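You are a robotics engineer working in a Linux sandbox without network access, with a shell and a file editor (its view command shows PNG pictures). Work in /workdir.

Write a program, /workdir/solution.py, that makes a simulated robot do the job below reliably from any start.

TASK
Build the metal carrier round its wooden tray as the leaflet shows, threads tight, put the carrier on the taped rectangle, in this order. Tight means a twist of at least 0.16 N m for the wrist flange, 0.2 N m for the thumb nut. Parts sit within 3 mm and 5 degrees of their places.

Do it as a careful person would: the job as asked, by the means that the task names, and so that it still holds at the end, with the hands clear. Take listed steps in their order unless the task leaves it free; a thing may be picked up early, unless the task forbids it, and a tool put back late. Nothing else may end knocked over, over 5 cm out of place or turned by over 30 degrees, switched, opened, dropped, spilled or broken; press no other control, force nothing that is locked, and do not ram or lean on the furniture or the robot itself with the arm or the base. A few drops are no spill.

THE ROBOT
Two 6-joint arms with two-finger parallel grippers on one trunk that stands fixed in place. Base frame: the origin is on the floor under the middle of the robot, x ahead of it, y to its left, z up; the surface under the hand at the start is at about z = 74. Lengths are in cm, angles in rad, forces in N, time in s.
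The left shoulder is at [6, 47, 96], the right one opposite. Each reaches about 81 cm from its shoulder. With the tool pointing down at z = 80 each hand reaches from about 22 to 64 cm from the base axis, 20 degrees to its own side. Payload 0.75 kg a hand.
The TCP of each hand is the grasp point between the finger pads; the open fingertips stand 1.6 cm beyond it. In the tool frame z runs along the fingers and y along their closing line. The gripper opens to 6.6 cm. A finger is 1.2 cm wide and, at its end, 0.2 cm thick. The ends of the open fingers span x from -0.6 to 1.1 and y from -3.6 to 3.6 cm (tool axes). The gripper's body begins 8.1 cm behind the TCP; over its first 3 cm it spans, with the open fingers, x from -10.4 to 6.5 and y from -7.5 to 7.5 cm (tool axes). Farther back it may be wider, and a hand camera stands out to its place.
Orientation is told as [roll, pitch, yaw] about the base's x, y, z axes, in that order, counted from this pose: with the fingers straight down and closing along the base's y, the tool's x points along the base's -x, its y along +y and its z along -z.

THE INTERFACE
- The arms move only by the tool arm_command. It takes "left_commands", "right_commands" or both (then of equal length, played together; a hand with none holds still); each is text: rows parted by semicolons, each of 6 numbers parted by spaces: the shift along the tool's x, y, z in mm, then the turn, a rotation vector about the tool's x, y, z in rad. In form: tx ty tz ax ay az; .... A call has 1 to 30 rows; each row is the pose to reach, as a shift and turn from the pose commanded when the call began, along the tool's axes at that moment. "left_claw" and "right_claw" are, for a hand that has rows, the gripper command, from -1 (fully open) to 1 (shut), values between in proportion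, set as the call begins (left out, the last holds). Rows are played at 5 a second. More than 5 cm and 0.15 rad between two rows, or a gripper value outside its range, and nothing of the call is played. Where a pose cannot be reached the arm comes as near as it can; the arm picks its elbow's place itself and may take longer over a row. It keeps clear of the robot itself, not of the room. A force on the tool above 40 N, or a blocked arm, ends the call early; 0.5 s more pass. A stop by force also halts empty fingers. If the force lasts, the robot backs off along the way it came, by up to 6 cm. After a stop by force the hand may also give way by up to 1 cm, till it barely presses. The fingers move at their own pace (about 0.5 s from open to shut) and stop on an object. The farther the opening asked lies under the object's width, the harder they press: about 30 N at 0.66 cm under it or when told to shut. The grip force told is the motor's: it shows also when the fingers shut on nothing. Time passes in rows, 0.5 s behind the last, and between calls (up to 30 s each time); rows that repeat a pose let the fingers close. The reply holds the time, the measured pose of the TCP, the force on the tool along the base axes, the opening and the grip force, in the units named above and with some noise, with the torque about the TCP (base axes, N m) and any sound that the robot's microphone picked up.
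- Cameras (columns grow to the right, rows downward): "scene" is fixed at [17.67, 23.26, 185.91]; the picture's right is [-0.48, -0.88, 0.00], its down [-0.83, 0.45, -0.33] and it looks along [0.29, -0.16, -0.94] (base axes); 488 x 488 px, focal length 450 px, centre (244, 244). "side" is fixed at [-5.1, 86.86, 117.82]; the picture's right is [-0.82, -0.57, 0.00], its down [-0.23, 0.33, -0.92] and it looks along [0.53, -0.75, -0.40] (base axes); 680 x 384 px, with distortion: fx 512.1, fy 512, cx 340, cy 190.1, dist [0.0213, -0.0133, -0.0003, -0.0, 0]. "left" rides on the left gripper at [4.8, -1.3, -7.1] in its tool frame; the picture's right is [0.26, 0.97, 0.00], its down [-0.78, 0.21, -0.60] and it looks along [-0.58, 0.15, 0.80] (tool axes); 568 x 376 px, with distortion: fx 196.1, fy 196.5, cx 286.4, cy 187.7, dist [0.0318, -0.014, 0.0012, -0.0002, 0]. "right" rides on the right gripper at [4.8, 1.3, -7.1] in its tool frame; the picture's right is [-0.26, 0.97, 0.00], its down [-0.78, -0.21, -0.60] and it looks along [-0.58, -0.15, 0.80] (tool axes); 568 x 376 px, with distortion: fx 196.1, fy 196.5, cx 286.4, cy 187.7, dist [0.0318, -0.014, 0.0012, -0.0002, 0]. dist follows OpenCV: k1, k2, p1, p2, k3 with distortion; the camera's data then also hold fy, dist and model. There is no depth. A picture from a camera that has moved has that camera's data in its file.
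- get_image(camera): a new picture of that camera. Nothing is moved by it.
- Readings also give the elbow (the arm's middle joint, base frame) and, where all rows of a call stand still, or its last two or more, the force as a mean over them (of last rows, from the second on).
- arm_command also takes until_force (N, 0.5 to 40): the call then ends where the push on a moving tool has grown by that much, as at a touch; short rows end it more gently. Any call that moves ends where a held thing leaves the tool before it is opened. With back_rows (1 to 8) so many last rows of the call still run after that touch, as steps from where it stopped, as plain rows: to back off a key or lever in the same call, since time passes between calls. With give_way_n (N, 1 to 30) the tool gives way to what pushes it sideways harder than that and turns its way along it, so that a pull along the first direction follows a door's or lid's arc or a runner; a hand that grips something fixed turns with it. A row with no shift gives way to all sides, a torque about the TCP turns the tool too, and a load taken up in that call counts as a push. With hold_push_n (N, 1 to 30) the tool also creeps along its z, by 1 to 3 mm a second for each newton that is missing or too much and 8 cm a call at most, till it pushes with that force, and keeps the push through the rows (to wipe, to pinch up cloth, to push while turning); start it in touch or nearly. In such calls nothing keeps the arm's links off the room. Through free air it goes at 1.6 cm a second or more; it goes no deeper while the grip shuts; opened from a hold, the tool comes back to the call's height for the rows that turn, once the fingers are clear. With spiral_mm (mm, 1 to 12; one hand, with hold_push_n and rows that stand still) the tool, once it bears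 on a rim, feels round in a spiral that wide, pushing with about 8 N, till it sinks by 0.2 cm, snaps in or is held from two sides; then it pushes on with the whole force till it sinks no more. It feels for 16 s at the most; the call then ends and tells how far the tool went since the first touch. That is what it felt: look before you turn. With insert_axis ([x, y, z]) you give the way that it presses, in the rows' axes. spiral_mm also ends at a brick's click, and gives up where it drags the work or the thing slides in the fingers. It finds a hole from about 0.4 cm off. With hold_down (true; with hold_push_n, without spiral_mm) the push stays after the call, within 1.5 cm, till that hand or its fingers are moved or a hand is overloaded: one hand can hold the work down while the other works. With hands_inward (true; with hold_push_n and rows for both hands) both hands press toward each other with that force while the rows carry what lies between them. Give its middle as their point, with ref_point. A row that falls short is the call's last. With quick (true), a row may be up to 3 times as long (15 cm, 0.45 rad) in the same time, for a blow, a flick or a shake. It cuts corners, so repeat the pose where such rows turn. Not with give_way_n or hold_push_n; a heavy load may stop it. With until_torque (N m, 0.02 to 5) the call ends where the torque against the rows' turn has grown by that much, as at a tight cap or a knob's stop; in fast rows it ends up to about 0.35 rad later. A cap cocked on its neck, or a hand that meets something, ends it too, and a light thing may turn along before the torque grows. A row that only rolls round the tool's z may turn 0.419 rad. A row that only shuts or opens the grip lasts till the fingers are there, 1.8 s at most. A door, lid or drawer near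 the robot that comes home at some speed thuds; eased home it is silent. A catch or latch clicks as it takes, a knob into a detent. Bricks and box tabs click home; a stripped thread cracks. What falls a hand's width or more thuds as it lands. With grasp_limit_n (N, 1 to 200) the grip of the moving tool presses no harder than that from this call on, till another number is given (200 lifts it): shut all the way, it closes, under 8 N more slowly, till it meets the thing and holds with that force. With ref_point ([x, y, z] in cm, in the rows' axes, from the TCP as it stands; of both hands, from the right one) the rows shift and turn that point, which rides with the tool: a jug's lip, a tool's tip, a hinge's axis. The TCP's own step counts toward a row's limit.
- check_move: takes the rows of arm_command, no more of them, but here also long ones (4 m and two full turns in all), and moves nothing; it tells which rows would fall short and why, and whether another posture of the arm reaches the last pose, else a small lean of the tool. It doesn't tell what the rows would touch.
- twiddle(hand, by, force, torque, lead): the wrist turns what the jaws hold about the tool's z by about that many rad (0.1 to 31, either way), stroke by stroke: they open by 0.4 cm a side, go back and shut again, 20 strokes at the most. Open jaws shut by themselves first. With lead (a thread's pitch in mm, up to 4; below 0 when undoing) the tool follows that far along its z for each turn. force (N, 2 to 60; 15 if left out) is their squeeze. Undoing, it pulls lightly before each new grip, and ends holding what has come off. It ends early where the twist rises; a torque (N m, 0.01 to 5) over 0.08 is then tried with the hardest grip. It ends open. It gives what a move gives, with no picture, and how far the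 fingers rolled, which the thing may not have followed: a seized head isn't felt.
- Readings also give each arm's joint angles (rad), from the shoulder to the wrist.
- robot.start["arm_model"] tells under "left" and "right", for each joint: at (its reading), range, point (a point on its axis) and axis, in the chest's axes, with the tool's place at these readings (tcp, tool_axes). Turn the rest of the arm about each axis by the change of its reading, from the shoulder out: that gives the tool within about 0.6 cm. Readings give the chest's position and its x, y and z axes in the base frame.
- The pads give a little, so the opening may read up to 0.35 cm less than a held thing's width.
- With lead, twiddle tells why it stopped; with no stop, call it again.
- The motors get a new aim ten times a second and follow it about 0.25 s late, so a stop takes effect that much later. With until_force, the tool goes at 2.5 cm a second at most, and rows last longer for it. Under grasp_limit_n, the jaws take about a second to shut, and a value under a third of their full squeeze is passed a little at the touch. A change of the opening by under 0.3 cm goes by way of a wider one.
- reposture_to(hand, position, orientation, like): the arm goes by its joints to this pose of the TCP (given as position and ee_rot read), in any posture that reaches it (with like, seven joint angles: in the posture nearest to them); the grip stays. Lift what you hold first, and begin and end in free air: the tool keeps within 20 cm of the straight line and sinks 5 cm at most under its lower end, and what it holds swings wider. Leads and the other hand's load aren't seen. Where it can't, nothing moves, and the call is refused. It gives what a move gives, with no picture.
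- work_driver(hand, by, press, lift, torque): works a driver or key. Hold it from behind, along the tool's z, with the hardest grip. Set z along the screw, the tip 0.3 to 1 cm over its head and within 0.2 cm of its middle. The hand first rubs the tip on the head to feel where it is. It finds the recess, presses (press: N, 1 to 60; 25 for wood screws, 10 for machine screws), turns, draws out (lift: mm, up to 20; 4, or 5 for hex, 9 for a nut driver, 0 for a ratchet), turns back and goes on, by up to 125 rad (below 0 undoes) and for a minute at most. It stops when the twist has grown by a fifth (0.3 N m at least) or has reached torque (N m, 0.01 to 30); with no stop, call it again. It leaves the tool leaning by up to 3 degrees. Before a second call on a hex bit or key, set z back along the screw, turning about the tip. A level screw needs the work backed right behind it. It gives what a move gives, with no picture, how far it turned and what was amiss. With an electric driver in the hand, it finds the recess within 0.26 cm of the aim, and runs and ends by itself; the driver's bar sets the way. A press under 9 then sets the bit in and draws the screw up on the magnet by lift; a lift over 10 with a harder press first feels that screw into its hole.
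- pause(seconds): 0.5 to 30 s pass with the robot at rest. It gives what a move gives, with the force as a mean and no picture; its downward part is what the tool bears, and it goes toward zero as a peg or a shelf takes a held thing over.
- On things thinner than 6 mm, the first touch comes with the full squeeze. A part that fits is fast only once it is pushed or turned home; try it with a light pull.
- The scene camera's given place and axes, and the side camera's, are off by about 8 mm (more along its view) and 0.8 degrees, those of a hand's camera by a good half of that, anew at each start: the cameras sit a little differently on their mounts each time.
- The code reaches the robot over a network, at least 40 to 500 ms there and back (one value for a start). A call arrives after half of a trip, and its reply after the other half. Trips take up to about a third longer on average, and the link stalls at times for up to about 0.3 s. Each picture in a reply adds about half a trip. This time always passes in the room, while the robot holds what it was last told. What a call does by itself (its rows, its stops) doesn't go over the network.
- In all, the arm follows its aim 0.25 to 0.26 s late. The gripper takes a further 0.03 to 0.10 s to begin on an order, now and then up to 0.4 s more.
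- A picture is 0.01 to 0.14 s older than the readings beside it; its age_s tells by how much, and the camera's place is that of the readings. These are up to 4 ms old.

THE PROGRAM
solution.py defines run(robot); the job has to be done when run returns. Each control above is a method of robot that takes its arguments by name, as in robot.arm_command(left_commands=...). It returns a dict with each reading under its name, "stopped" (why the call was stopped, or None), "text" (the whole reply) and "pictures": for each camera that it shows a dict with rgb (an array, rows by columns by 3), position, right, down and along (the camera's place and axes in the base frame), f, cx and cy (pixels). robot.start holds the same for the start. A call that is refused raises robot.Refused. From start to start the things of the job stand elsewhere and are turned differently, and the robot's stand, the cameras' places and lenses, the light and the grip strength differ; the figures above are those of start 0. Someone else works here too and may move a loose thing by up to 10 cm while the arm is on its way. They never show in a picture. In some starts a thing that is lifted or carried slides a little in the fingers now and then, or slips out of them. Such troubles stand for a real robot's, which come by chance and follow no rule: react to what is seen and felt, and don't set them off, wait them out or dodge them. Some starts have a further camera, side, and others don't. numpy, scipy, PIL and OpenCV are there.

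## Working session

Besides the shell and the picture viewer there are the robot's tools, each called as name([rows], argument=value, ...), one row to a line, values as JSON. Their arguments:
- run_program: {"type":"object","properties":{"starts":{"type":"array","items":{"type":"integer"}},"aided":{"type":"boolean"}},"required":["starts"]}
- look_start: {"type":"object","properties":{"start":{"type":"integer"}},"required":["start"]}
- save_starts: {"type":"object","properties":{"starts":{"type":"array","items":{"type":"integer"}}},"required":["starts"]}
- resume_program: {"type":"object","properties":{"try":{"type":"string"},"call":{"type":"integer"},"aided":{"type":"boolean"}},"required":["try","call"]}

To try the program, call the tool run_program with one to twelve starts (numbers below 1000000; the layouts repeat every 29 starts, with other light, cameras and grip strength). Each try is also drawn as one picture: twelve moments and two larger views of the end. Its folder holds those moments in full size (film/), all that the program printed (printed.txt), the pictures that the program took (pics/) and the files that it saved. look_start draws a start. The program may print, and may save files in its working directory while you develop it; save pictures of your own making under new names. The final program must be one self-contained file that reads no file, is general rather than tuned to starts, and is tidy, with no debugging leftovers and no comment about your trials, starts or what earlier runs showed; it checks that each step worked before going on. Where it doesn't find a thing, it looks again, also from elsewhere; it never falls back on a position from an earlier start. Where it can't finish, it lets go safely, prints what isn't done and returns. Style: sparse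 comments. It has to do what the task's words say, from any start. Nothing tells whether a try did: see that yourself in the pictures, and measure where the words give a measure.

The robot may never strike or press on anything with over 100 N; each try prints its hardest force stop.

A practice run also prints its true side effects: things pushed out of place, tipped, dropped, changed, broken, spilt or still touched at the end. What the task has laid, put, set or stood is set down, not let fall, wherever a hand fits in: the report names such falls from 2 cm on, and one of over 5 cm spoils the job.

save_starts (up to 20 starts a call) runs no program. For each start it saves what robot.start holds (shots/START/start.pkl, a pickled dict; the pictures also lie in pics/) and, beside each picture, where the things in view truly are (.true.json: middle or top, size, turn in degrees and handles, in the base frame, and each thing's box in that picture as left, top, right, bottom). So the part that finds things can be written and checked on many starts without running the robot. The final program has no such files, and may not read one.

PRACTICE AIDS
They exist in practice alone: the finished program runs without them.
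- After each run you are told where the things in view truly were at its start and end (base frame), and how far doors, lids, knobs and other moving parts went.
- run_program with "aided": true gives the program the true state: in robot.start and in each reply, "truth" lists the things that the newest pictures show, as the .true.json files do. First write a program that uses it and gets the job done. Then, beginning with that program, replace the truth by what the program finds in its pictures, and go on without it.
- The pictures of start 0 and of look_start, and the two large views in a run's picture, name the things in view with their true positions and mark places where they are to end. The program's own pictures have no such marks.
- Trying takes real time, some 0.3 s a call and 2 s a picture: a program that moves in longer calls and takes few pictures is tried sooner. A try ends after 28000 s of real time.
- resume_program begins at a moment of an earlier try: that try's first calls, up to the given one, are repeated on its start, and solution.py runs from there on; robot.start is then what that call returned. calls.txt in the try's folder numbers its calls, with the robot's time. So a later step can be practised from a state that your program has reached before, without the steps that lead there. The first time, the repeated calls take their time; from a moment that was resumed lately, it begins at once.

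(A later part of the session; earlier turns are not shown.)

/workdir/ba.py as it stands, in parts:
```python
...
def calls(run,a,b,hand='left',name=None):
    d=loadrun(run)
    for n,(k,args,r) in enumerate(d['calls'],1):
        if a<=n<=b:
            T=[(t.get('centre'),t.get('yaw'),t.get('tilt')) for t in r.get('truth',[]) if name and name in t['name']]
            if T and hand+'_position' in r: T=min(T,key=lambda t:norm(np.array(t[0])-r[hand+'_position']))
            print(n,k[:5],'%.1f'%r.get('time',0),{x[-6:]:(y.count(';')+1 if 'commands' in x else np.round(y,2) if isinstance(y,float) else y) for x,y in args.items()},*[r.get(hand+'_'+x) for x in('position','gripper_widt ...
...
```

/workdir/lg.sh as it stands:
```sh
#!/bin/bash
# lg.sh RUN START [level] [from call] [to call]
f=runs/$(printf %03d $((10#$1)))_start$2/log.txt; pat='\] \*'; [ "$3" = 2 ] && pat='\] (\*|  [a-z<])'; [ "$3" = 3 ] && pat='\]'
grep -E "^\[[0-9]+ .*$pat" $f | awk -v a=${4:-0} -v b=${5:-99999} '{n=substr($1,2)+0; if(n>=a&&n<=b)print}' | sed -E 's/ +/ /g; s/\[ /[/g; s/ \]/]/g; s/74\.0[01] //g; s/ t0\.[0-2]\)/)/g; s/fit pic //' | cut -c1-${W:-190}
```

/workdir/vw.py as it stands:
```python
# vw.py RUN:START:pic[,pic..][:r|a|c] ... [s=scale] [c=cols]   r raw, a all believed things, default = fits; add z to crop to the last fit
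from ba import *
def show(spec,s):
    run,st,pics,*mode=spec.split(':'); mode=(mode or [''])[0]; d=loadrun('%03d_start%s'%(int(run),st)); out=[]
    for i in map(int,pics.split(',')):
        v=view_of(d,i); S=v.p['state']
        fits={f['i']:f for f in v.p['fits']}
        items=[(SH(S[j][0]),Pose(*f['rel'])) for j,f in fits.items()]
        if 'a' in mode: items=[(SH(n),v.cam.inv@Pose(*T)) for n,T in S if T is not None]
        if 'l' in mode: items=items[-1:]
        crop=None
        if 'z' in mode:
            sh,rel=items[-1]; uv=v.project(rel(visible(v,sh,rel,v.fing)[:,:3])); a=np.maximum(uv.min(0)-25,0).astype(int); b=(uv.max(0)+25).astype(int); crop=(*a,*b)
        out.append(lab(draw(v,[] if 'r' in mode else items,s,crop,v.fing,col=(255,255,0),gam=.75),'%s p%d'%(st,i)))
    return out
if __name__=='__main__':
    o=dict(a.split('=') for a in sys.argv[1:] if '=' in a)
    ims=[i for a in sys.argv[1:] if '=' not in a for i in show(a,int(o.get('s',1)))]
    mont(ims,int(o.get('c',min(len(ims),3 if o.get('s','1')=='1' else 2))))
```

View /workdir/v/a.png

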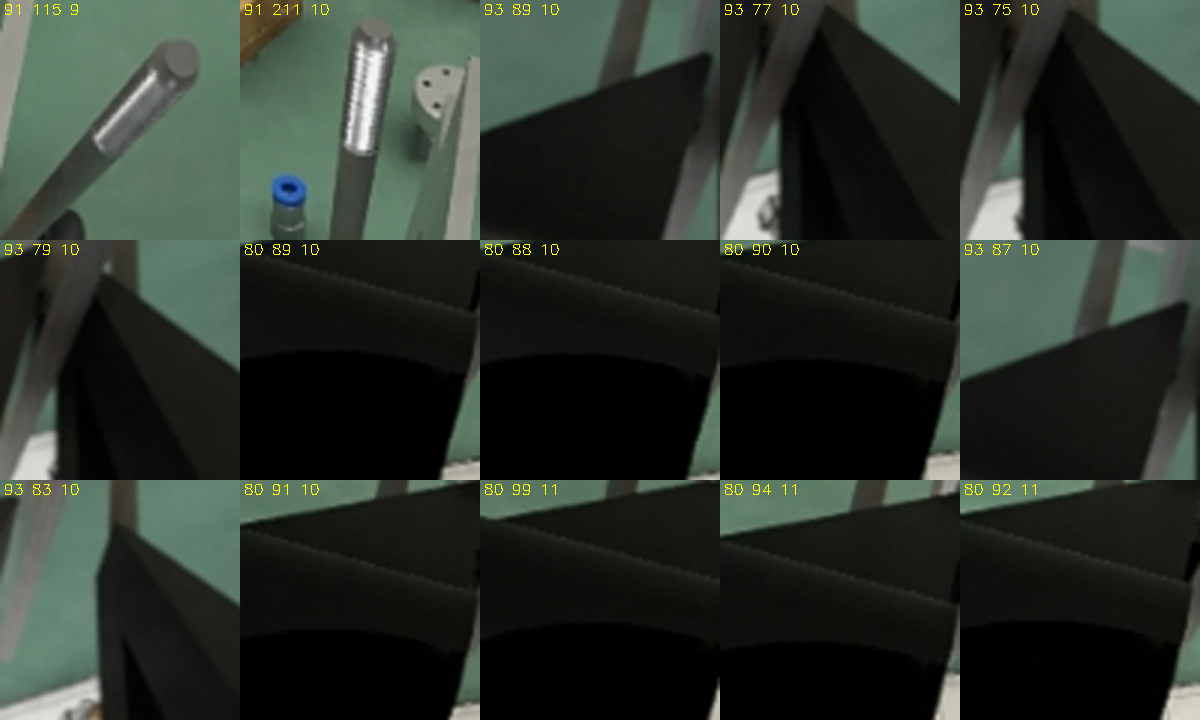

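```bash
cd /workdir && W=190 ./lg.sh 9 10 1 | tail -12 | head -9; echo; W=200 ./lg.sh 9 23 2 235 | grep -v settle; echo; W=190 ./lg.sh 9 37 2 225 420 | grep -v settle
```

```text
[293 572s p89] * drag (39.20 14.41 74.07 y55.7) for (38.00 15.00 y61.7) -> (39.16 14.41 74.07 y55.9) [([39.2, 14.2, 82.9], 57.0)]
[307 603s p92] * drag (39.16 14.41 74.07 y55.9) for (38.00 15.00 y61.7) -> (39.08 14.50 74.06 y56.0) [([39.2, 14.2, 82.9], 57.0)]
[321 633s p95] * drag (39.08 14.50 74.06 y56.0) for (38.00 15.00 y61.7) -> (38.87 14.42 74.03 y56.1) [([39.0, 14.1, 82.9], 57.0)]
[335 662s p98] * drag (38.87 14.42 74.03 y56.1) for (38.00 15.00 y61.7) -> (38.98 14.40 74.04 y56.6) [([39.1, 14.1, 82.9], 58.0)]
[349 694s p101] * drag (38.98 14.40 74.04 y56.6) for (38.00 15.00 y61.7) -> (38.93 14.41 74.05 y57.1) [([39.0, 14.1, 82.9], 58.0)]
[349 694s p101] * STEP 4 the cartridges
[349 694s p101] * take left cartridge (40.51 39.41 75.37 y-92.3) lean0 skew0 cost0.0
[376 742s p107] * installed cartridge [0.07 0.15 0.02|-0.0 0.3 0.7] T[-0.06 6.57 1.7] y-89 t91
[376 742s p107] * take left cartridge (43.95 39.30 75.37 y-92.3) lean0 skew0 cost0.0

[237 391s p74] * installed cartridge [0.13 0.11 0.07|-0.0 0.2 0.5] T[0.07 -0.06 1.7] y93 t91
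[237 391s p74] * take left cartridge (34.49 37.54 75.38 y-84.1) lean0 skew0 cost0.1
[245 406s p76] taken w1.78 F[-0. 0. -10.] inhand [0.14 -0.04 0.14] T[-14.14 -20.64 4.4] y144 t91
[247 413s p77] sight cartridge [0.07 -0.08 3.33|-0.0 1.1 0.1] w1.78 F[-10. 8. 2.] T[0. 3.26 5.] y-84 t91
[249 415s p78] sight cartridge [-0.07 -0.02 2.28|-0.0 -0.6 -0.2] w1.78 F[3. -2. 5.] T[0.14 3.26 4.] y-88 t90
[249 415s p78] aligned [-0.07 -0.02 2.28|-0.0 -0.6 -0.2]
[252 420s p78] lower True calls 3 [0.07 -0.07 -0.09|0.2 0.2 0.0] w1.78 F[-7. 7. 4.]
[253 420s p79] sight cartridge [-0.05 -0.11 -0.05|0.0 -0.1 0.1] w1.78 F[-7. 7. 4.] T[0.14 3.4 1.7] y-85 t91
[257 425s p80] * installed cartridge [-0.10 -0.16 -0.03|0.0 -0.0 0.2] T[0.21 3.33 1.7] y-87 t91
[257 425s p80] * take left cartridge (31.12 37.20 75.38 y-84.2) lean0 skew0 cost0.2
[267 443s p82] taken w1.70 F[0. -0. -11.] inhand [0.09 -0.04 0.1] T[-11.46 -22.9 4.4] y142 t91
[269 448s p83] sight cartridge [-0.31 0.15 3.59|-0.0 0.1 0.3] w1.72 F[-11. 12. 2.] T[-0.07 6.72 5.1] y83 t88
[271 450s p84] sight cartridge [-0.32 0.10 2.56|-0.0 1.0 0.0] w1.72 F[2. -1. 4.] T[0. 6.65 3.8] y83 t88
[274 456s p84] aligned [-0.08 -0.10 2.26|-0.0 -0.1 -0.0]
[279 471s p84] lower False calls 5 [0.20 -0.24 0.38|-0.7 -0.6 -0.1] w1.72 F[15. -14. -3.]
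[281 474s p85] sight cartridge [-0.01 0.18 2.48|-0.0 -1.0 -0.3] w1.72 F[1. -0. -8.] T[0.21 7.15 4.1] y93 t91
[282 475s p85] aligned [-0.05 0.03 2.48|-0.0 0.1 0.3]
[285 481s p85] lower True calls 3 [0.05 -0.02 0.16|-0.3 -0.3 0.1] w1.72 F[1. -1. 6.]
[286 481s p86] sight cartridge [-0.23 0.27 0.05|-0.0 -0.7 -0.3] w1.72 F[1. -1. 6.] T[0.07 7.15 1.8] y97 t92
[290 486s p87] * TROUBLE the cartridge does not sit right install<persist
[290 486s p87] * take left cartridge (45.13 7.08 75.85 y-133.8 t1.3) lean0 skew0 cost0.9
[293 494s p88] * TROUBLE the cartridge has to be taken another way come_to<grasp<take<fetch<install<persist
[293 494s p88] * TROUBLE the cartridge cannot be brought to its place fetch<install<persist
[293 494s p88] * TROUBLE the cartridge cannot be brought to its place fetch<install<persist
[293 494s p88] * TROUBLE the cartridge cannot be brought to its place fetch<install<persist

[225 491s p69] <arm_command> stops so far: 1, the hardest at 40 N
[226 492s p69] <arm_command> stops so far: 1, the hardest at 40 N
[227 493s p69] <arm_command> stops so far: 1, the hardest at 40 N
[228 495s p69] <arm_command> stops so far: 1, the hardest at 40 N
[229 496s p69] <arm_command> stops so far: 2, the hardest at 40 N | stopped in row 2 (left hand): the force on the tool passed its limit at 40 N (the readings are from after the stop); the c
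[229 496s p69] * TROUBLE the fingers miss the cartridge grasp<take<fetch<install<persist
[230 499s p69] <arm_command> stops so far: 2, the hardest at 40 N
[230 499s p69] * take left cartridge (27.14 45.97 75.27 y-101.2 t0.3) lean15 skew0 cost0.3
[231 500s p69] <arm_command> stops so far: 2, the hardest at 40 N
[232 502s p69] <arm_command> stops so far: 2, the hardest at 40 N
[234 504s p70] <arm_command> stops so far: 2, the hardest at 40 N
[235 506s p70] <arm_command> stops so far: 2, the hardest at 40 N
[236 508s p70] <arm_command> stops so far: 2, the hardest at 40 N
[237 509s p70] <arm_command> stops so far: 2, the hardest at 40 N
[238 510s p70] <arm_command> stops so far: 2, the hardest at 40 N
[239 512s p70] <arm_command> stops so far: 2, the hardest at 40 N
[240 514s p70] <arm_command> stops so far: 2, the hardest at 40 N
[241 517s p70] <arm_command> stops so far: 2, the hardest at 40 N
[242 517s p71] taken w1.82 F[-2. 0. -11.] inhand [-0.14 -0.08 0.18] T[28.65 7.6 4.5] y-100 t91
[243 525s p71] <arm_command> stops so far: 2, the hardest at 40 N
[244 528s p71] <arm_command> stops so far: 2, the hardest at 40 N
[245 528s p72] sight cartridge [-0.04 -0.08 3.29|0.0 0.3 -0.2] w1.81 F[-6. 10. 2.] T[-0.17 6.8 5.2] y90 t90
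[246 531s p72] <arm_command> stops so far: 2, the hardest at 40 N
[247 531s p73] sight cartridge [-0.01 -0.01 2.21|0.0 0.2 -0.2] w1.81 F[-0. 1. 3.] T[-0.17 6.8 4.1] y89 t90
[247 531s p73] aligned [-0.01 -0.01 2.21|0.0 0.2 -0.2]
[248 534s p73] <arm_command> stops so far: 2, the hardest at 40 N
[249 536s p73] <arm_command> stops so far: 2, the hardest at 40 N
[250 538s p73] <arm_command> stops so far: 2, the hardest at 40 N
[250 538s p73] lower True calls 3 [0.05 0.02 -0.10|0.1 -0.0 0.1] w1.81 F[-4. 8. 6.]
[251 538s p74] sight cartridge [-0.18 -0.15 0.00|-0.0 -0.1 -0.5] w1.81 F[-4. 8. 6.] T[-0.37 6.71 1.8] y90 t90
[252 541s p74] <arm_command> stops so far: 2, the hardest at 40 N
[253 542s p74] <arm_command> stops so far: 2, the hardest at 40 N
[254 545s p74] <arm_command> stops so far: 2, the hardest at 40 N
[255 545s p75] * installed cartridge [-0.18 -0.23 0.05|-0.0 -0.5 -0.7] T[-0.37 6.61 1.7] y92 t91
[255 545s p75] * STEP 5 the side plates
[255 545s p75] * take left plate (58.45 36.09 75.00 y163.1) lean0 skew0 cost1.6
[256 551s p75] <arm_command> stops so far: 2, the hardest at 40 N
[258 554s p76] <arm_command> stops so far: 2, the hardest at 40 N
[260 556s p77] <arm_command> stops so far: 2, the hardest at 40 N
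[261 559s p77] <arm_command> stops so far: 2, the hardest at 40 N
[262 561s p77] <arm_command> stops so far: 2, the hardest at 40 N
[263 564s p77] <arm_command> stops so far: 2, the hardest at 40 N
[264 564s p78] taken w0.35 F[-3. 1. -8.] inhand [-0.20 -0.19 0.22|0.2 -0.7 -0.5] T[17.9 -23.52 10.] y-108 t0
[265 570s p78] <arm_command> stops so far: 2, the hardest at 40 N
[266 571s p78] <arm_command> stops so far: 2, the hardest at 40 N
[267 575s p78] <arm_command> stops so far: 2, the hardest at 40 N
[269 575s p80] sight plate [-0.13 0.15 3.24|0.5 -0.3 -0.5] w0.35 F[-1. 3. 1.] T[-8.39 -0.15 9.9] y179 t2
[270 579s p80] <arm_command> stops so far: 2, the hardest at 40 N
[272 579s p82] sight plate [-0.17 -0.84 2.46|-3.0 -0.8 -0.4] w0.35 F[9. -13. 3.] T[-8.4 -0.55 9.7] y179 t4
[273 583s p82] <arm_command> stops so far: 2, the hardest at 40 N
[274 586s p82] <arm_command> stops so far: 2, the hardest at 40 N
[276 586s p84] sight plate [-0.12 -0.02 2.33|-0.3 -0.3 -0.1] w0.35 F[1. -3. 5.] T[-8.29 -0.06 9.8] y-180 t1
[277 589s p84] <arm_command> stops so far: 2, the hardest at 40 N
[278 591s p84] <arm_command> stops so far: 2, the hardest at 40 N
[279 594s p84] <arm_command> stops so far: 2, the hardest at 40 N
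[279 594s p84] aligned [-0.01 0.04 2.53|0.2 0.1 0.1]
[280 596s p84] <arm_command> stops so far: 2, the hardest at 40 N
[281 603s p84] <arm_command> stops so far: 2, the hardest at 40 N
[282 604s p84] <arm_command> stops so far: 2, the hardest at 40 N
[282 604s p84] lower False calls 3 [0.17 -0.16 2.50|-1.1 -0.9 0.1] w0.35 F[10. -11. 5.]
[283 607s p84] <arm_command> stops so far: 2, the hardest at 40 N
[285 607s p86] sight plate [-0.89 -0.14 3.04|-0.1 1.2 -0.1] w0.35 F[-1. 0. -10.] T[-8.89 -0.14 10.7] y-180 t1
[286 610s p86] <arm_command> stops so far: 2, the hardest at 40 N
[287 613s p86] <arm_command> stops so far: 2, the hardest at 40 N
[289 613s p88] sight plate [-0.28 0.13 2.41|0.4 0.1 0.0] w0.35 F[2. -2. 3.] T[-8.39 0.05 10.2] y-180 t0
[290 616s p88] <arm_command> stops so far: 2, the hardest at 40 N
[291 618s p88] <arm_command> stops so far: 2, the hardest at 40 N
[292 621s p88] <arm_command> stops so far: 2, the hardest at 40 N
[292 621s p88] aligned [0.06 0.03 2.43|0.1 -0.1 -0.0]
[293 623s p88] <arm_command> stops so far: 2, the hardest at 40 N
[294 630s p88] <arm_command> stops so far: 2, the hardest at 40 N
[295 631s p88] <arm_command> stops so far: 2, the hardest at 40 N
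[295 631s p88] lower False calls 3 [0.29 -0.03 2.27|-0.8 -0.7 -0.0] w0.35 F[12. -11. 5.]
[296 633s p88] <arm_command> stops so far: 2, the hardest at 40 N
[298 633s p90] sight plate [-0.58 -0.19 3.00|0.0 0.9 -0.3] w0.35 F[-2. 1. -9.] T[-8.59 -0.15 10.9] y-180 t1
[299 637s p90] <arm_command> stops so far: 2, the hardest at 40 N
[300 639s p90] <arm_command> stops so far: 2, the hardest at 40 N
[302 639s p92] sight plate [-0.17 0.19 2.46|0.4 -0.1 0.0] w0.35 F[1. 0. 3.] T[-8.29 0.14 10.3] y-180 t0
[303 643s p92] <arm_command> stops so far: 2, the hardest at 40 N
[304 644s p92] <arm_command> stops so far: 2, the hardest at 40 N
[305 647s p92] <arm_command> stops so far: 2, the hardest at 40 N
[306 649s p92] <arm_command> stops so far: 2, the hardest at 40 N
[307 651s p92] <arm_command> stops so far: 2, the hardest at 40 N
[308 654s p92] <arm_command> stops so far: 2, the hardest at 40 N
[308 654s p92] aligned [0.06 -0.02 2.50|0.0 -0.0 0.1]
[309 656s p92] <arm_command> stops so far: 2, the hardest at 40 N
[310 663s p92] <arm_command> stops so far: 2, the hardest at 40 N
[311 664s p92] <arm_command> stops so far: 2, the hardest at 40 N
[311 664s p92] lower False calls 3 [0.23 -0.05 2.17|-0.5 -0.6 0.1] w0.35 F[11. -13. 3.]
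[312 666s p92] <arm_command> stops so far: 2, the hardest at 40 N
[314 666s p94] sight plate [-0.64 -0.15 3.14|-0.0 0.9 -0.0] w0.35 F[-0. -0. -10.] T[-8.69 -0.05 11.1] y-180 t1
[315 670s p94] <arm_command> stops so far: 2, the hardest at 40 N
[316 672s p94] <arm_command> stops so far: 2, the hardest at 40 N
[318 672s p96] sight plate [-0.32 0.23 2.50|0.4 0.1 -0.0] w0.35 F[1. -3. 3.] T[-8.48 0.25 10.4] y-180 t0
[319 676s p96] <arm_command> stops so far: 2, the hardest at 40 N
[321 676s p98] sight plate [-0.18 0.00 2.40|0.1 -0.0 -0.2] w0.35 F[8. -12. -2.] T[-8.29 0.04 10.4] y-180 t0
[322 679s p98] <arm_command> stops so far: 2, the hardest at 40 N
[323 681s p98] <arm_command> stops so far: 2, the hardest at 40 N
[324 684s p98] <arm_command> stops so far: 2, the hardest at 40 N
[324 684s p98] aligned [-0.05 -0.05 2.48|0.1 0.1 -0.1]
[325 686s p98] <arm_command> stops so far: 2, the hardest at 40 N
[326 693s p98] <arm_command> stops so far: 2, the hardest at 40 N
[327 694s p98] <arm_command> stops so far: 2, the hardest at 40 N
[327 694s p98] lower False calls 3 [0.11 -0.03 2.11|-0.4 -0.2 0.1] w0.35 F[11. -13. 1.]
[328 697s p98] <arm_command> stops so far: 2, the hardest at 40 N
[330 697s p100] sight plate [-0.58 0.09 3.19|0.3 0.9 -0.0] w0.35 F[-1. 0. -9.] T[-8.59 0.05 11.2] y-180 t1
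[331 701s p100] <arm_command> stops so far: 2, the hardest at 40 N
[333 701s p102] sight plate [-0.26 0.20 2.46|0.1 0.2 -0.1] w0.35 F[3. -2. 4.] T[-8.38 0.25 10.4] y-180 t0
[334 705s p102] <arm_command> stops so far: 2, the hardest at 40 N
[335 706s p102] <arm_command> stops so far: 2, the hardest at 40 N
[336 709s p102] <arm_command> stops so far: 2, the hardest at 40 N
[336 709s p102] aligned [-0.07 0.02 2.56|0.1 0.1 -0.0]
[337 711s p102] <arm_command> stops so far: 2, the hardest at 40 N
[338 718s p102] <arm_command> stops so far: 2, the hardest at 40 N
[339 720s p102] <arm_command> stops so far: 2, the hardest at 40 N
[339 720s p102] lower False calls 3 [0.14 0.00 2.10|-0.3 -0.3 0.1] w0.35 F[11. -14. 2.]
[340 722s p102] <arm_command> stops so far: 2, the hardest at 40 N
[340 722s p102] * TROUBLE the plate does not go into its place lay<install<persist
[341 726s p102] <arm_command> stops so far: 2, the hardest at 40 N
[342 728s p102] <arm_command> stops so far: 2, the hardest at 40 N
[343 729s p102] <arm_command> stops so far: 2, the hardest at 40 N
[344 734s p102] <arm_command> stops so far: 2, the hardest at 40 N
[346 734s p104] sight plate [-0.53 0.39 3.99|0.7 0.6 -0.3] w0.35 F[-1. 0. -8.] T[-8.58 0.35 11.9] y-180 t1
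[347 738s p104] <arm_command> stops so far: 2, the hardest at 40 N
[348 739s p104] <arm_command> stops so far: 2, the hardest at 40 N
[350 739s p106] sight plate [-0.19 0.03 2.65|-0.2 -0.2 0.0] w0.35 F[1. -3. 4.] T[-8.39 0.05 10.6] y-180 t0
[351 743s p106] <arm_command> stops so far: 2, the hardest at 40 N
[351 743s p106] aligned [-0.03 0.01 2.54|0.0 0.1 0.1]
[352 746s p106] <arm_command> stops so far: 2, the hardest at 40 N
[353 753s p106] <arm_command> stops so far: 2, the hardest at 40 N
[354 755s p106] <arm_command> stops so far: 2, the hardest at 40 N
[354 755s p106] lower False calls 3 [0.08 -0.05 2.16|-0.5 -0.5 0.2] w0.35 F[9. -11. 1.]
[355 757s p106] <arm_command> stops so far: 2, the hardest at 40 N
[357 757s p108] sight plate [-0.57 0.12 3.05|0.3 0.6 0.1] w0.35 F[-0. 0. -9.] T[-8.69 0.05 11.] y-180 t1
[358 760s p108] <arm_command> stops so far: 2, the hardest at 40 N
[360 760s p110] sight plate [-0.31 -0.07 2.72|-0.1 0.4 0.0] w0.35 F[9. -13. -1.] T[-8.39 -0.05 10.7] y-180 t1
[361 764s p110] <arm_command> stops so far: 2, the hardest at 40 N
[362 765s p110] <arm_command> stops so far: 2, the hardest at 40 N
[363 768s p110] <arm_command> stops so far: 2, the hardest at 40 N
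[364 769s p110] <arm_command> stops so far: 2, the hardest at 40 N
[365 771s p110] <arm_command> stops so far: 2, the hardest at 40 N
[366 774s p110] <arm_command> stops so far: 2, the hardest at 40 N
[366 774s p110] aligned [-0.04 0.02 2.53|0.0 0.0 -0.0]
[367 776s p110] <arm_command> stops so far: 2, the hardest at 40 N
[368 783s p110] <arm_command> stops so far: 2, the hardest at 40 N
[369 784s p110] <arm_command> stops so far: 2, the hardest at 40 N
[369 784s p110] lower False calls 3 [0.18 -0.00 2.10|-0.4 -0.6 0.1] w0.35 F[11. -13. 2.]
[370 787s p110] <arm_command> stops so far: 2, the hardest at 40 N
[372 787s p112] sight plate [-0.40 0.01 3.19|0.2 0.3 0.1] w0.35 F[0. 0. -9.] T[-8.49 -0.05 11.2] y-180 t0
[373 790s p112] <arm_command> stops so far: 2, the hardest at 40 N
[375 790s p114] sight plate [-0.26 0.11 2.81|0.1 0.3 0.0] w0.35 F[9. -14. -0.] T[-8.39 0.05 10.8] y-180 t0
[376 794s p114] <arm_command> stops so far: 2, the hardest at 40 N
[377 796s p114] <arm_command> stops so far: 2, the hardest at 40 N
[378 798s p114] <arm_command> stops so far: 2, the hardest at 40 N
[378 798s p114] aligned [0.02 0.06 2.59|0.0 -0.0 0.0]
[379 800s p114] <arm_command> stops so far: 2, the hardest at 40 N
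[380 806s p114] <arm_command> stops so far: 2, the hardest at 40 N
[381 808s p114] <arm_command> stops so far: 2, the hardest at 40 N
[381 808s p114] lower False calls 3 [0.18 -0.12 2.12|-0.4 -0.5 0.2] w0.35 F[12. -13. 2.]
[382 810s p114] <arm_command> stops so far: 2, the hardest at 40 N
[384 810s p116] sight plate [-0.47 0.04 3.11|0.2 0.1 0.2] w0.35 F[-0. 0. -9.] T[-8.59 -0.05 11.1] y-180 t0
[385 814s p116] <arm_command> stops so far: 2, the hardest at 40 N
[387 814s p118] sight plate [-0.31 0.16 2.66|0.1 0.3 -0.2] w0.35 F[9. -14. -2.] T[-8.39 0.15 10.6] y-180 t0
[388 818s p118] <arm_command> stops so far: 2, the hardest at 40 N
[390 818s p120] sight plate [-0.27 0.06 2.63|-0.1 0.3 0.1] w0.35 F[3. -4. -0.] T[-8.39 0.05 10.6] y-180 t0
[391 821s p120] <arm_command> stops so far: 2, the hardest at 40 N
[392 823s p120] <arm_command> stops so far: 2, the hardest at 40 N
[393 825s p120] <arm_command> stops so far: 2, the hardest at 40 N
[394 826s p120] <arm_command> stops so far: 2, the hardest at 40 N
[395 828s p120] <arm_command> stops so far: 2, the hardest at 40 N
[396 832s p120] <arm_command> stops so far: 2, the hardest at 40 N
[396 832s p120] aligned [-0.06 -0.00 2.55|0.0 0.1 0.1]
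[397 833s p120] <arm_command> stops so far: 2, the hardest at 40 N
[398 840s p120] <arm_command> stops so far: 2, the hardest at 40 N
[399 842s p120] <arm_command> stops so far: 2, the hardest at 40 N
[399 842s p120] lower False calls 3 [0.12 -0.12 2.15|-0.5 -0.5 0.1] w0.35 F[11. -12. 3.]
[400 844s p120] <arm_command> stops so far: 2, the hardest at 40 N
[402 844s p122] sight plate [-0.68 0.06 3.14|0.2 0.8 0.3] w0.35 F[0. 1. -9.] T[-8.69 -0.05 11.1] y-180 t1
[403 848s p122] <arm_command> stops so far: 2, the hardest at 40 N
[404 850s p122] <arm_command> stops so far: 2, the hardest at 40 N
[406 850s p124] sight plate [-0.31 0.19 2.60|-0.1 0.1 -0.2] w0.35 F[1. -1. 3.] T[-8.49 0.15 10.5] y-180 t0
[407 854s p124] <arm_command> stops so far: 2, the hardest at 40 N
[409 854s p126] sight plate [-0.31 0.28 2.54|0.1 0.2 -0.1] w0.35 F[5. -9. -5.] T[-8.38 0.25 10.5] y-180 t0
[410 858s p126] <arm_command> stops so far: 2, the hardest at 40 N
[412 858s p128] sight plate [-0.20 0.22 2.57|-0.0 0.1 -0.1] w0.35 F[6. -7. -0.] T[-8.28 0.24 10.5] y-180 t0
[413 861s p128] <arm_command> stops so far: 2, the hardest at 40 N
[413 861s p128] aligned [0.01 0.05 2.54|0.2 -0.1 -0.0]
[414 864s p128] <arm_command> stops so far: 2, the hardest at 40 N
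[415 870s p128] <arm_command> stops so far: 2, the hardest at 40 N
[416 872s p128] <arm_command> stops so far: 2, the hardest at 40 N
[416 872s p128] lower False calls 3 [0.21 -0.07 2.15|-0.5 -0.3 -0.1] w0.35 F[10. -13. 2.]
[417 874s p128] <arm_command> stops so far: 2, the hardest at 40 N
[417 874s p128] * TROUBLE the plate does not go into its place lay<install<persist
[418 879s p128] <arm_command> stops so far: 2, the hardest at 40 N
[419 880s p128] <arm_command> stops so far: 2, the hardest at 40 N
[420 882s p128] <arm_command> stops so far: 2, the hardest at 40 N
```

```bash
cd /workdir && sed -i 's/^grep -E "^\\\[\[0-9\]+ .\*$pat" $f |/grep -E "^\\[[0-9]+ .*$pat" $f | grep -vE "> stops so far[^|]*$" |/' lg.sh && cat lg.sh | tail -1 | cut -c1-120; W=200 ./lg.sh 9 37 3 205 290 | grep -v settle | cut -c1-170 | head -70; tail -4 runs/009_start37/log.txt | cut -c1-250
```

```text
grep -E "^\[[0-9]+ .*$pat" $f | grep -vE "> stops so far[^|]*$" | awk -v a=${4:-0} -v b=${5:-99999} '{n=substr($1,2)+0; 
[206 454s p67] 66 left carrier sh0.90 ti1.00 pa0.20 off0.8 d [0.02 0.03 0.04] [-0. -0. -0.1]
[206 454s p67] 66 left tray sh0.86 ti0.94 pa0.46 off1.5 d [-0.02 -0.05 -0.08] [-0.2 -0. 0.]
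[206 454s p67] 66 left cartridge sh0.87 ti1.00 pa0.85 off0.8 d [0.1 -0.23 -0.04] [-0.1 -0. -0.1]
[206 454s p67] * installed cartridge [0.27 0.23 -0.14|-0.0 -0.5 -0.1] T[-0.33 3.21 1.7] y-88 t91
[206 454s p67] * take left cartridge (27.22 45.87 75.37 y-100.4) lean15 skew0 cost0.3
[209 465s p68] 67 left pad sh0.83 ti0.90 pa0.34 off0.8 d [0.04 0.06 -0.02] [0. -0.1 -0.]
[209 465s p68] 67 left cartridge sh0.97 ti0.97 pa0.85 off1.0 d [-0.01 0.05 -0.06] [0.1 -0. 0.]
[216 476s p68] <arm_command> stops so far: 1, the hardest at 40 N | stopped in row 1 (left hand): the force on the tool passed its limit at 40 N (the readings are from af
[216 476s p68] * TROUBLE the fingers miss the cartridge grasp<take<fetch<install<persist
[217 478s p68] * take left cartridge (27.24 45.96 75.30 y-100.5) lean15 skew0 cost0.3
[220 481s p69] 68 left pad sh0.84 ti0.91 pa0.36 off0.4 d [0. -0.04 0.01] [-0. -0. -0.]
[220 481s p69] 68 left cartridge sh0.94 ti0.96 pa0.84 off1.5 d [-0.1 0.07 -0.08] [-0.3 0.1 -0.7]
[229 496s p69] <arm_command> stops so far: 2, the hardest at 40 N | stopped in row 2 (left hand): the force on the tool passed its limit at 40 N (the readings are from af
[229 496s p69] * TROUBLE the fingers miss the cartridge grasp<take<fetch<install<persist
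[230 499s p69] * take left cartridge (27.14 45.97 75.27 y-101.2 t0.3) lean15 skew0 cost0.3
[233 502s p70] 69 left pad sh0.84 ti0.91 pa0.35 off0.7 d [0.03 -0.05 0.04] [-0. -0. -0.1]
[233 502s p70] 69 left cartridge sh0.95 ti0.96 pa0.84 off1.1 d [-0.12 0.06 -0.05] [-0.2 0. -0.1]
[242 517s p71] 70 left cartridge sh0.91 ti0.98 pa0.60 off1.6 d [0.14 0.08 -0.06] [0.5 -0.1 0.1]
[242 517s p71] taken w1.82 F[-2. 0. -11.] inhand [-0.14 -0.08 0.18] T[28.65 7.6 4.5] y-100 t91
[245 528s p72] 71 left carrier sh0.80 ti1.00 pa0.07 off2.0 d [-0.01 0.17 0.1] [-0.1 -0.1 -0.2]
[245 528s p72] 71 left tray sh0.88 ti0.86 pa0.30 off2.5 d [0.02 -0.23 -0.12] [0. 0.3 0.2]
[245 528s p72] 71 left cartridge sh0.84 ti1.00 pa0.61 off0.4 d [-0.02 -0.01 -0.03] [-0.3 -0. 0.1]
[245 528s p72] sight cartridge [-0.04 -0.08 3.29|0.0 0.3 -0.2] w1.81 F[-6. 10. 2.] T[-0.17 6.8 5.2] y90 t90
[247 531s p73] 72 left carrier sh0.89 ti0.50 pa0.06 off0.7 d [0.1 -0.12 0.] [-0. 0. -0.2]
[247 531s p73] 72 left tray sh0.89 ti1.00 pa0.26 off1.4 d [-0.09 0.01 -0.07] [0.1 0.2 0.3]
[247 531s p73] 72 left cartridge sh0.85 ti0.98 pa0.61 off0.3 d [-0.01 0. -0.01] [-0.3 -0. -0.1]
[247 531s p73] sight cartridge [-0.01 -0.01 2.21|0.0 0.2 -0.2] w1.81 F[-0. 1. 3.] T[-0.17 6.8 4.1] y89 t90
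[247 531s p73] aligned [-0.01 -0.01 2.21|0.0 0.2 -0.2]
[250 538s p73] lower True calls 3 [0.05 0.02 -0.10|0.1 -0.0 0.1] w1.81 F[-4. 8. 6.]
[251 538s p74] 73 left carrier sh0.88 ti0.50 pa0.07 off0.4 d [0.06 -0.01 -0.01] [0. -0. -0.1]
[251 538s p74] 73 left tray sh0.84 ti1.00 pa0.17 off1.2 d [-0.06 0.04 -0.04] [0.2 0.1 0.3]
[251 538s p74] 73 left cartridge sh0.94 ti0.83 pa0.51 off0.5 d [-0.01 -0.03 0.06] [0.3 0. -0.2]
[251 538s p74] sight cartridge [-0.18 -0.15 0.00|-0.0 -0.1 -0.5] w1.81 F[-4. 8. 6.] T[-0.37 6.71 1.8] y90 t90
[255 545s p75] 74 left carrier sh0.87 ti1.00 pa0.11 off1.3 d [-0.2 -0.01 -0.] [-0.1 0. 0.]
[255 545s p75] 74 left tray sh0.86 ti0.87 pa0.35 off1.0 d [0.02 -0.05 0.02] [0.2 0.1 -0.3]
[255 545s p75] 74 left cartridge sh0.94 ti0.94 pa0.56 off1.5 d [0.12 -0.22 -0.15] [0.1 0. -0.4]
[255 545s p75] * installed cartridge [-0.18 -0.23 0.05|-0.0 -0.5 -0.7] T[-0.37 6.61 1.7] y92 t91
[255 545s p75] * STEP 5 the side plates
[255 545s p75] * take left plate (58.45 36.09 75.00 y163.1) lean0 skew0 cost1.6
[257 551s p76] 75 left rack sh0.99 ti1.00 pa0.12 off0.5 d [0.16 0.09 -0.] [0. -0. -0.1]
[257 551s p76] 75 left plate sh0.87 ti1.00 pa0.59 off0.4 d [-0.03 0.03 0.] [0. 0.1 0.2]
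[259 554s p77] 76 left rack sh0.98 ti1.00 pa0.14 off0.2 d [-0.01 -0. -0.01] [-0. 0. 0.]
[259 554s p77] 76 left plate sh0.85 ti1.00 pa0.61 off0.3 d [-0.02 0.02 -0.] [0. 0. 0.]
[264 564s p78] 77 left plate sh0.85 ti1.00 pa0.48 off3.9 d [-0.33 -0.11 -0.42] [-0.8 0.3 0.5]
[264 564s p78] taken w0.35 F[-3. 1. -8.] inhand [-0.20 -0.19 0.22|0.2 -0.7 -0.5] T[17.9 -23.52 10.] y-108 t0
[269 575s p80] 78 right carrier sh0.83 ti0.80 pa0.51 off0.9 d [-0.15 -0.02 0.01] [0.1 -0.1 -0.1]
[269 575s p80] 78 right plate sh0.64 ti0.00 pa0.87 off3.5 d [0.36 -0.74 -0.02] [-2.8 -1.3 0.8]
[269 575s p80] 78 right plate sh0.53 ti0.95 pa0.87 off2.8 d [-1.38 -1.13 -0.71] [-3.6 6.4 -2.9]
[269 575s p80] 79 left carrier sh0.94 ti0.73 pa0.26 off1.1 d [-0.05 -0.03 -0.05] [-0.1 -0. -0.1]
[269 575s p80] 79 left plate sh0.83 ti1.00 pa0.48 off2.4 d [-0.11 0.13 -0.29] [0. 0.6 -0.5]
[269 575s p80] sight plate [-0.13 0.15 3.24|0.5 -0.3 -0.5] w0.35 F[-1. 3. 1.] T[-8.39 -0.15 9.9] y179 t2
[272 579s p82] 80 right carrier sh0.87 ti0.88 pa0.51 off0.4 d [0.01 0.02 0.03] [0. -0. 0.1]
[272 579s p82] 80 right plate sh0.75 ti0.00 pa0.90 off5.1 d [0.65 -0.15 -0.68] [0.2 -2. 0.]
[272 579s p82] 80 right plate sh0.92 ti0.69 pa0.88 off3.1 d [0.83 0.2 -1.07] [1.5 -2.8 0.1]
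[272 579s p82] 81 left carrier sh0.95 ti0.84 pa0.27 off0.8 d [-0.03 -0.01 -0.04] [-0.1 -0. -0.1]
[272 579s p82] 81 left plate sh0.86 ti1.00 pa0.51 off1.5 d [-0.13 0.1 -0.03] [-0. 0.5 -0.5]
[272 579s p82] sight plate [-0.17 -0.84 2.46|-3.0 -0.8 -0.4] w0.35 F[9. -13. 3.] T[-8.4 -0.55 9.7] y179 t4
[276 586s p84] 82 right carrier sh0.87 ti0.81 pa0.51 off0.8 d [-0.1 -0.15 -0.01] [0.1 -0. 0.]
[276 586s p84] 82 right plate sh0.83 ti0.05 pa0.85 off4.0 d [0.04 -0.09 -0.59] [0.4 -0.1 0.4]
[276 586s p84] 83 left carrier sh0.94 ti0.87 pa0.20 off1.0 d [0.01 -0. -0.04] [-0.1 -0. -0.1]
[276 586s p84] 83 left plate sh0.86 ti1.00 pa0.51 off1.9 d [0.02 0.18 -0.06] [0.2 -0.1 -0.3]
[276 586s p84] sight plate [-0.12 -0.02 2.33|-0.3 -0.3 -0.1] w0.35 F[1. -3. 5.] T[-8.29 -0.06 9.8] y-180 t1
[279 594s p84] aligned [-0.01 0.04 2.53|0.2 0.1 0.1]
[282 604s p84] lower False calls 3 [0.17 -0.16 2.50|-1.1 -0.9 0.1] w0.35 F[10. -11. 5.]
[285 607s p86] 84 right carrier sh0.86 ti0.82 pa0.50 off0.6 d [-0.05 -0.08 -0.02] [0.1 -0. 0.]
[285 607s p86] 84 right plate sh0.87 ti0.35 pa0.89 off2.8 d [-0.23 -0.12 -0.45] [0.1 0.9 -0.]
[285 607s p86] 85 left carrier sh0.96 ti0.91 pa0.22 off0.5 d [-0.01 0. -0.02] [-0.1 -0. -0.]
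[285 607s p86] 85 left plate sh0.89 ti1.00 pa0.51 off1.0 d [0.13 0.1 -0.] [0.1 -0.6 0.1]
[285 607s p86] sight plate [-0.89 -0.14 3.04|-0.1 1.2 -0.1] w0.35 F[-1. 0. -10.] T[-8.89 -0.14 10.7] y-180 t1
[289 613s p88] 86 right carrier sh0.88 ti0.80 pa0.51 off0.5 d [-0.06 -0.06 -0.01] [0. -0. 0.]

[749 1526s p252] real 1844 cpu 102
[749 1526s p252] left x [ 0.   -0.3   0.64 -1.77  1.17 -0.69] [-0.51  0.12  0.39] [-0.1  -0.04 -0.27] stick [ 0.1  1.1  0.6 -0.6 -0.7 -0. ]
[749 1526s p252] right x [ 1.17  0.1  -0.01 -1.44 -1.01 -1.5 ] [-0.26 -0.23 -0.22] [ 0.15 -0.28 -0.08] stick [ 0.2  1.  -0.8 -0.1  0.3  0.1]
```

```bash
cd /workdir && python - <<'E'
from ba import *
calls('009_start37',208,230,'left')
calls('009_start37',259,272,'left')
E
python vw.py 9:37:67,68:r 9:37:77:r 9:37:78,80,90 s=1 c=2
```

```text
208 arm_c 464.6 {'mmands': 4} [28.59, 48.7, 79.18] 2.79 0.1 [3.3, -0.4, 5.2]  
209 get_i 0.0 {'camera': 'left'} None None None None  
210 arm_c 467.1 {'mmands': 3} [28.68, 48.8, 78.11] 2.79 0.0 [1.4, 1.2, 4.8]  
211 arm_c 469.2 {'mmands': 6} [28.61, 48.84, 76.6] 2.7 0.0 [1.0, 1.0, 11.2]  
212 arm_c 470.6 {'mmands': 2} [28.64, 48.83, 76.6] 2.79 0.2 [-7.8, -3.4, 13.5]  
213 arm_c 472.1 {'mmands': 2} [28.65, 48.83, 76.59] 2.79 0.2 [-4.5, -0.3, 13.7]  
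214 arm_c 473.5 {'mmands': 2} [28.66, 48.82, 76.59] 2.79 0.4 [-1.4, 1.7, 16.8]  
215 arm_c 474.8 {'mmands': 2} [28.7, 48.81, 76.59] 2.79 0.1 [-1.4, 1.5, 15.8]  
216 arm_c 476.0 {'mmands': 5, 'imit_n': 200, 't_claw': np.float64(1.0)} [28.48, 48.82, 76.61] 2.23 2.8 [4.4, 1.0, -1.7] stopped in row 1 (left hand): the force on the tool passed its limit at 40 N (the readings are from after the stop); the commanded pose is now the measured one 
217 arm_c 478.4 {'mmands': 7} [28.69, 48.85, 79.29] 1.86 0.0 [-3.2, -1.4, -10.4]  
218 arm_c 480.0 {'mmands': 3, 't_claw': np.float64(0.12)} [28.72, 48.81, 79.33] 2.85 0.1 [2.4, -0.3, -1.7]  
219 arm_c 481.4 {'mmands': 2} [28.73, 48.81, 79.21] 2.85 0.0 [-0.3, 0.7, 5.0]  
220 get_i 0.0 {'camera': 'left'} None None None None  
221 arm_c 484.2 {'mmands': 5} [28.81, 48.96, 78.14] 2.85 0.1 [-7.9, -2.7, 3.4]  
222 arm_c 485.6 {'mmands': 2} [28.76, 48.92, 78.14] 2.85 0.0 [2.6, 0.6, 2.5]  
223 arm_c 487.0 {'mmands': 2} [28.69, 48.8, 78.1] 2.85 0.2 [0.6, 0.6, 3.2]  
224 arm_c 489.1 {'mmands': 6} [28.74, 48.86, 76.61] 2.88 1.0 [0.0, 2.6, 13.4]  
225 arm_c 490.6 {'mmands': 2} [28.73, 48.86, 76.61] 2.88 0.7 [0.4, 1.3, 15.3]  
226 arm_c 491.9 {'mmands': 2} [28.7, 48.86, 76.59] 2.82 0.0 [-1.1, -0.7, 11.9]  
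227 arm_c 493.3 {'mmands': 2} [28.72, 48.86, 76.6] 2.83 0.1 [-3.6, -1.3, 13.3]  
228 arm_c 494.9 {'mmands': 3} [28.78, 48.84, 76.6] 2.96 2.4 [-6.5, 1.4, 17.6]  
229 arm_c 496.1 {'mmands': 5, 'imit_n': 200, 't_claw': np.float64(1.0)} [28.72, 48.83, 76.62] 2.28 0.0 [-0.6, -0.8, 2.0] stopped in row 2 (left hand): the force on the tool passed its limit at 40 N (the readings are from after the stop); the commanded pose is now the measured one 
230 arm_c 498.6 {'mmands': 7} [28.89, 48.87, 79.34] 2.32 0.0 [-1.9, -1.1, -10.6]  
259 get_i 0.0 {'camera': 'left'} None None None None  
260 arm_c 556.2 {'mmands': 2} [58.39, 33.34, 92.13] 2.28 0.2 [-20.7, 5.2, -4.0]  
261 arm_c 558.6 {'mmands': 7} [58.38, 33.38, 89.88] 2.28 0.0 [-3.6, 0.2, 2.3]  
262 arm_c 560.6 {'mmands': 5, 'imit_n': 200, 't_claw': np.float64(1.0)} [58.37, 33.38, 89.86] 0.35 32.9 [-3.2, 0.5, 0.1]  
263 arm_c 563.8 {'mmands': 11} [58.4, 33.37, 92.83] 0.35 33.0 [-3.4, 1.3, -8.4]  
264 get_i 0.0 {'camera': 'left'} None None None None  
265 arm_c 569.6 {'mmands': 20} [33.58, 8.51, 92.92] 0.35 33.6 [-1.0, 2.8, 1.1]  
266 arm_c 570.9 {'mmands': 2, 't_claw': np.float64(-1.0)} [33.54, 8.49, 92.9] 0.35 32.7 [-1.0, 3.1, 0.9]  
267 arm_c 575.1 {'mmands': 16} [33.42, 8.48, 92.84] 0.35 33.0 [-0.8, 0.8, 3.8]  
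268 get_i 0.0 {'camera': 'right'} None None None None  
269 get_i 0.0 {'camera': 'left'} None None None None  
270 arm_c 579.2 {'mmands': 6} [33.53, 8.45, 92.52] 0.35 33.1 [8.6, -13.4, 2.6]  
271 get_i 0.0 {'camera': 'right'} None None None None  
272 get_i 0.0 {'camera': 'left'} None None None None  
```

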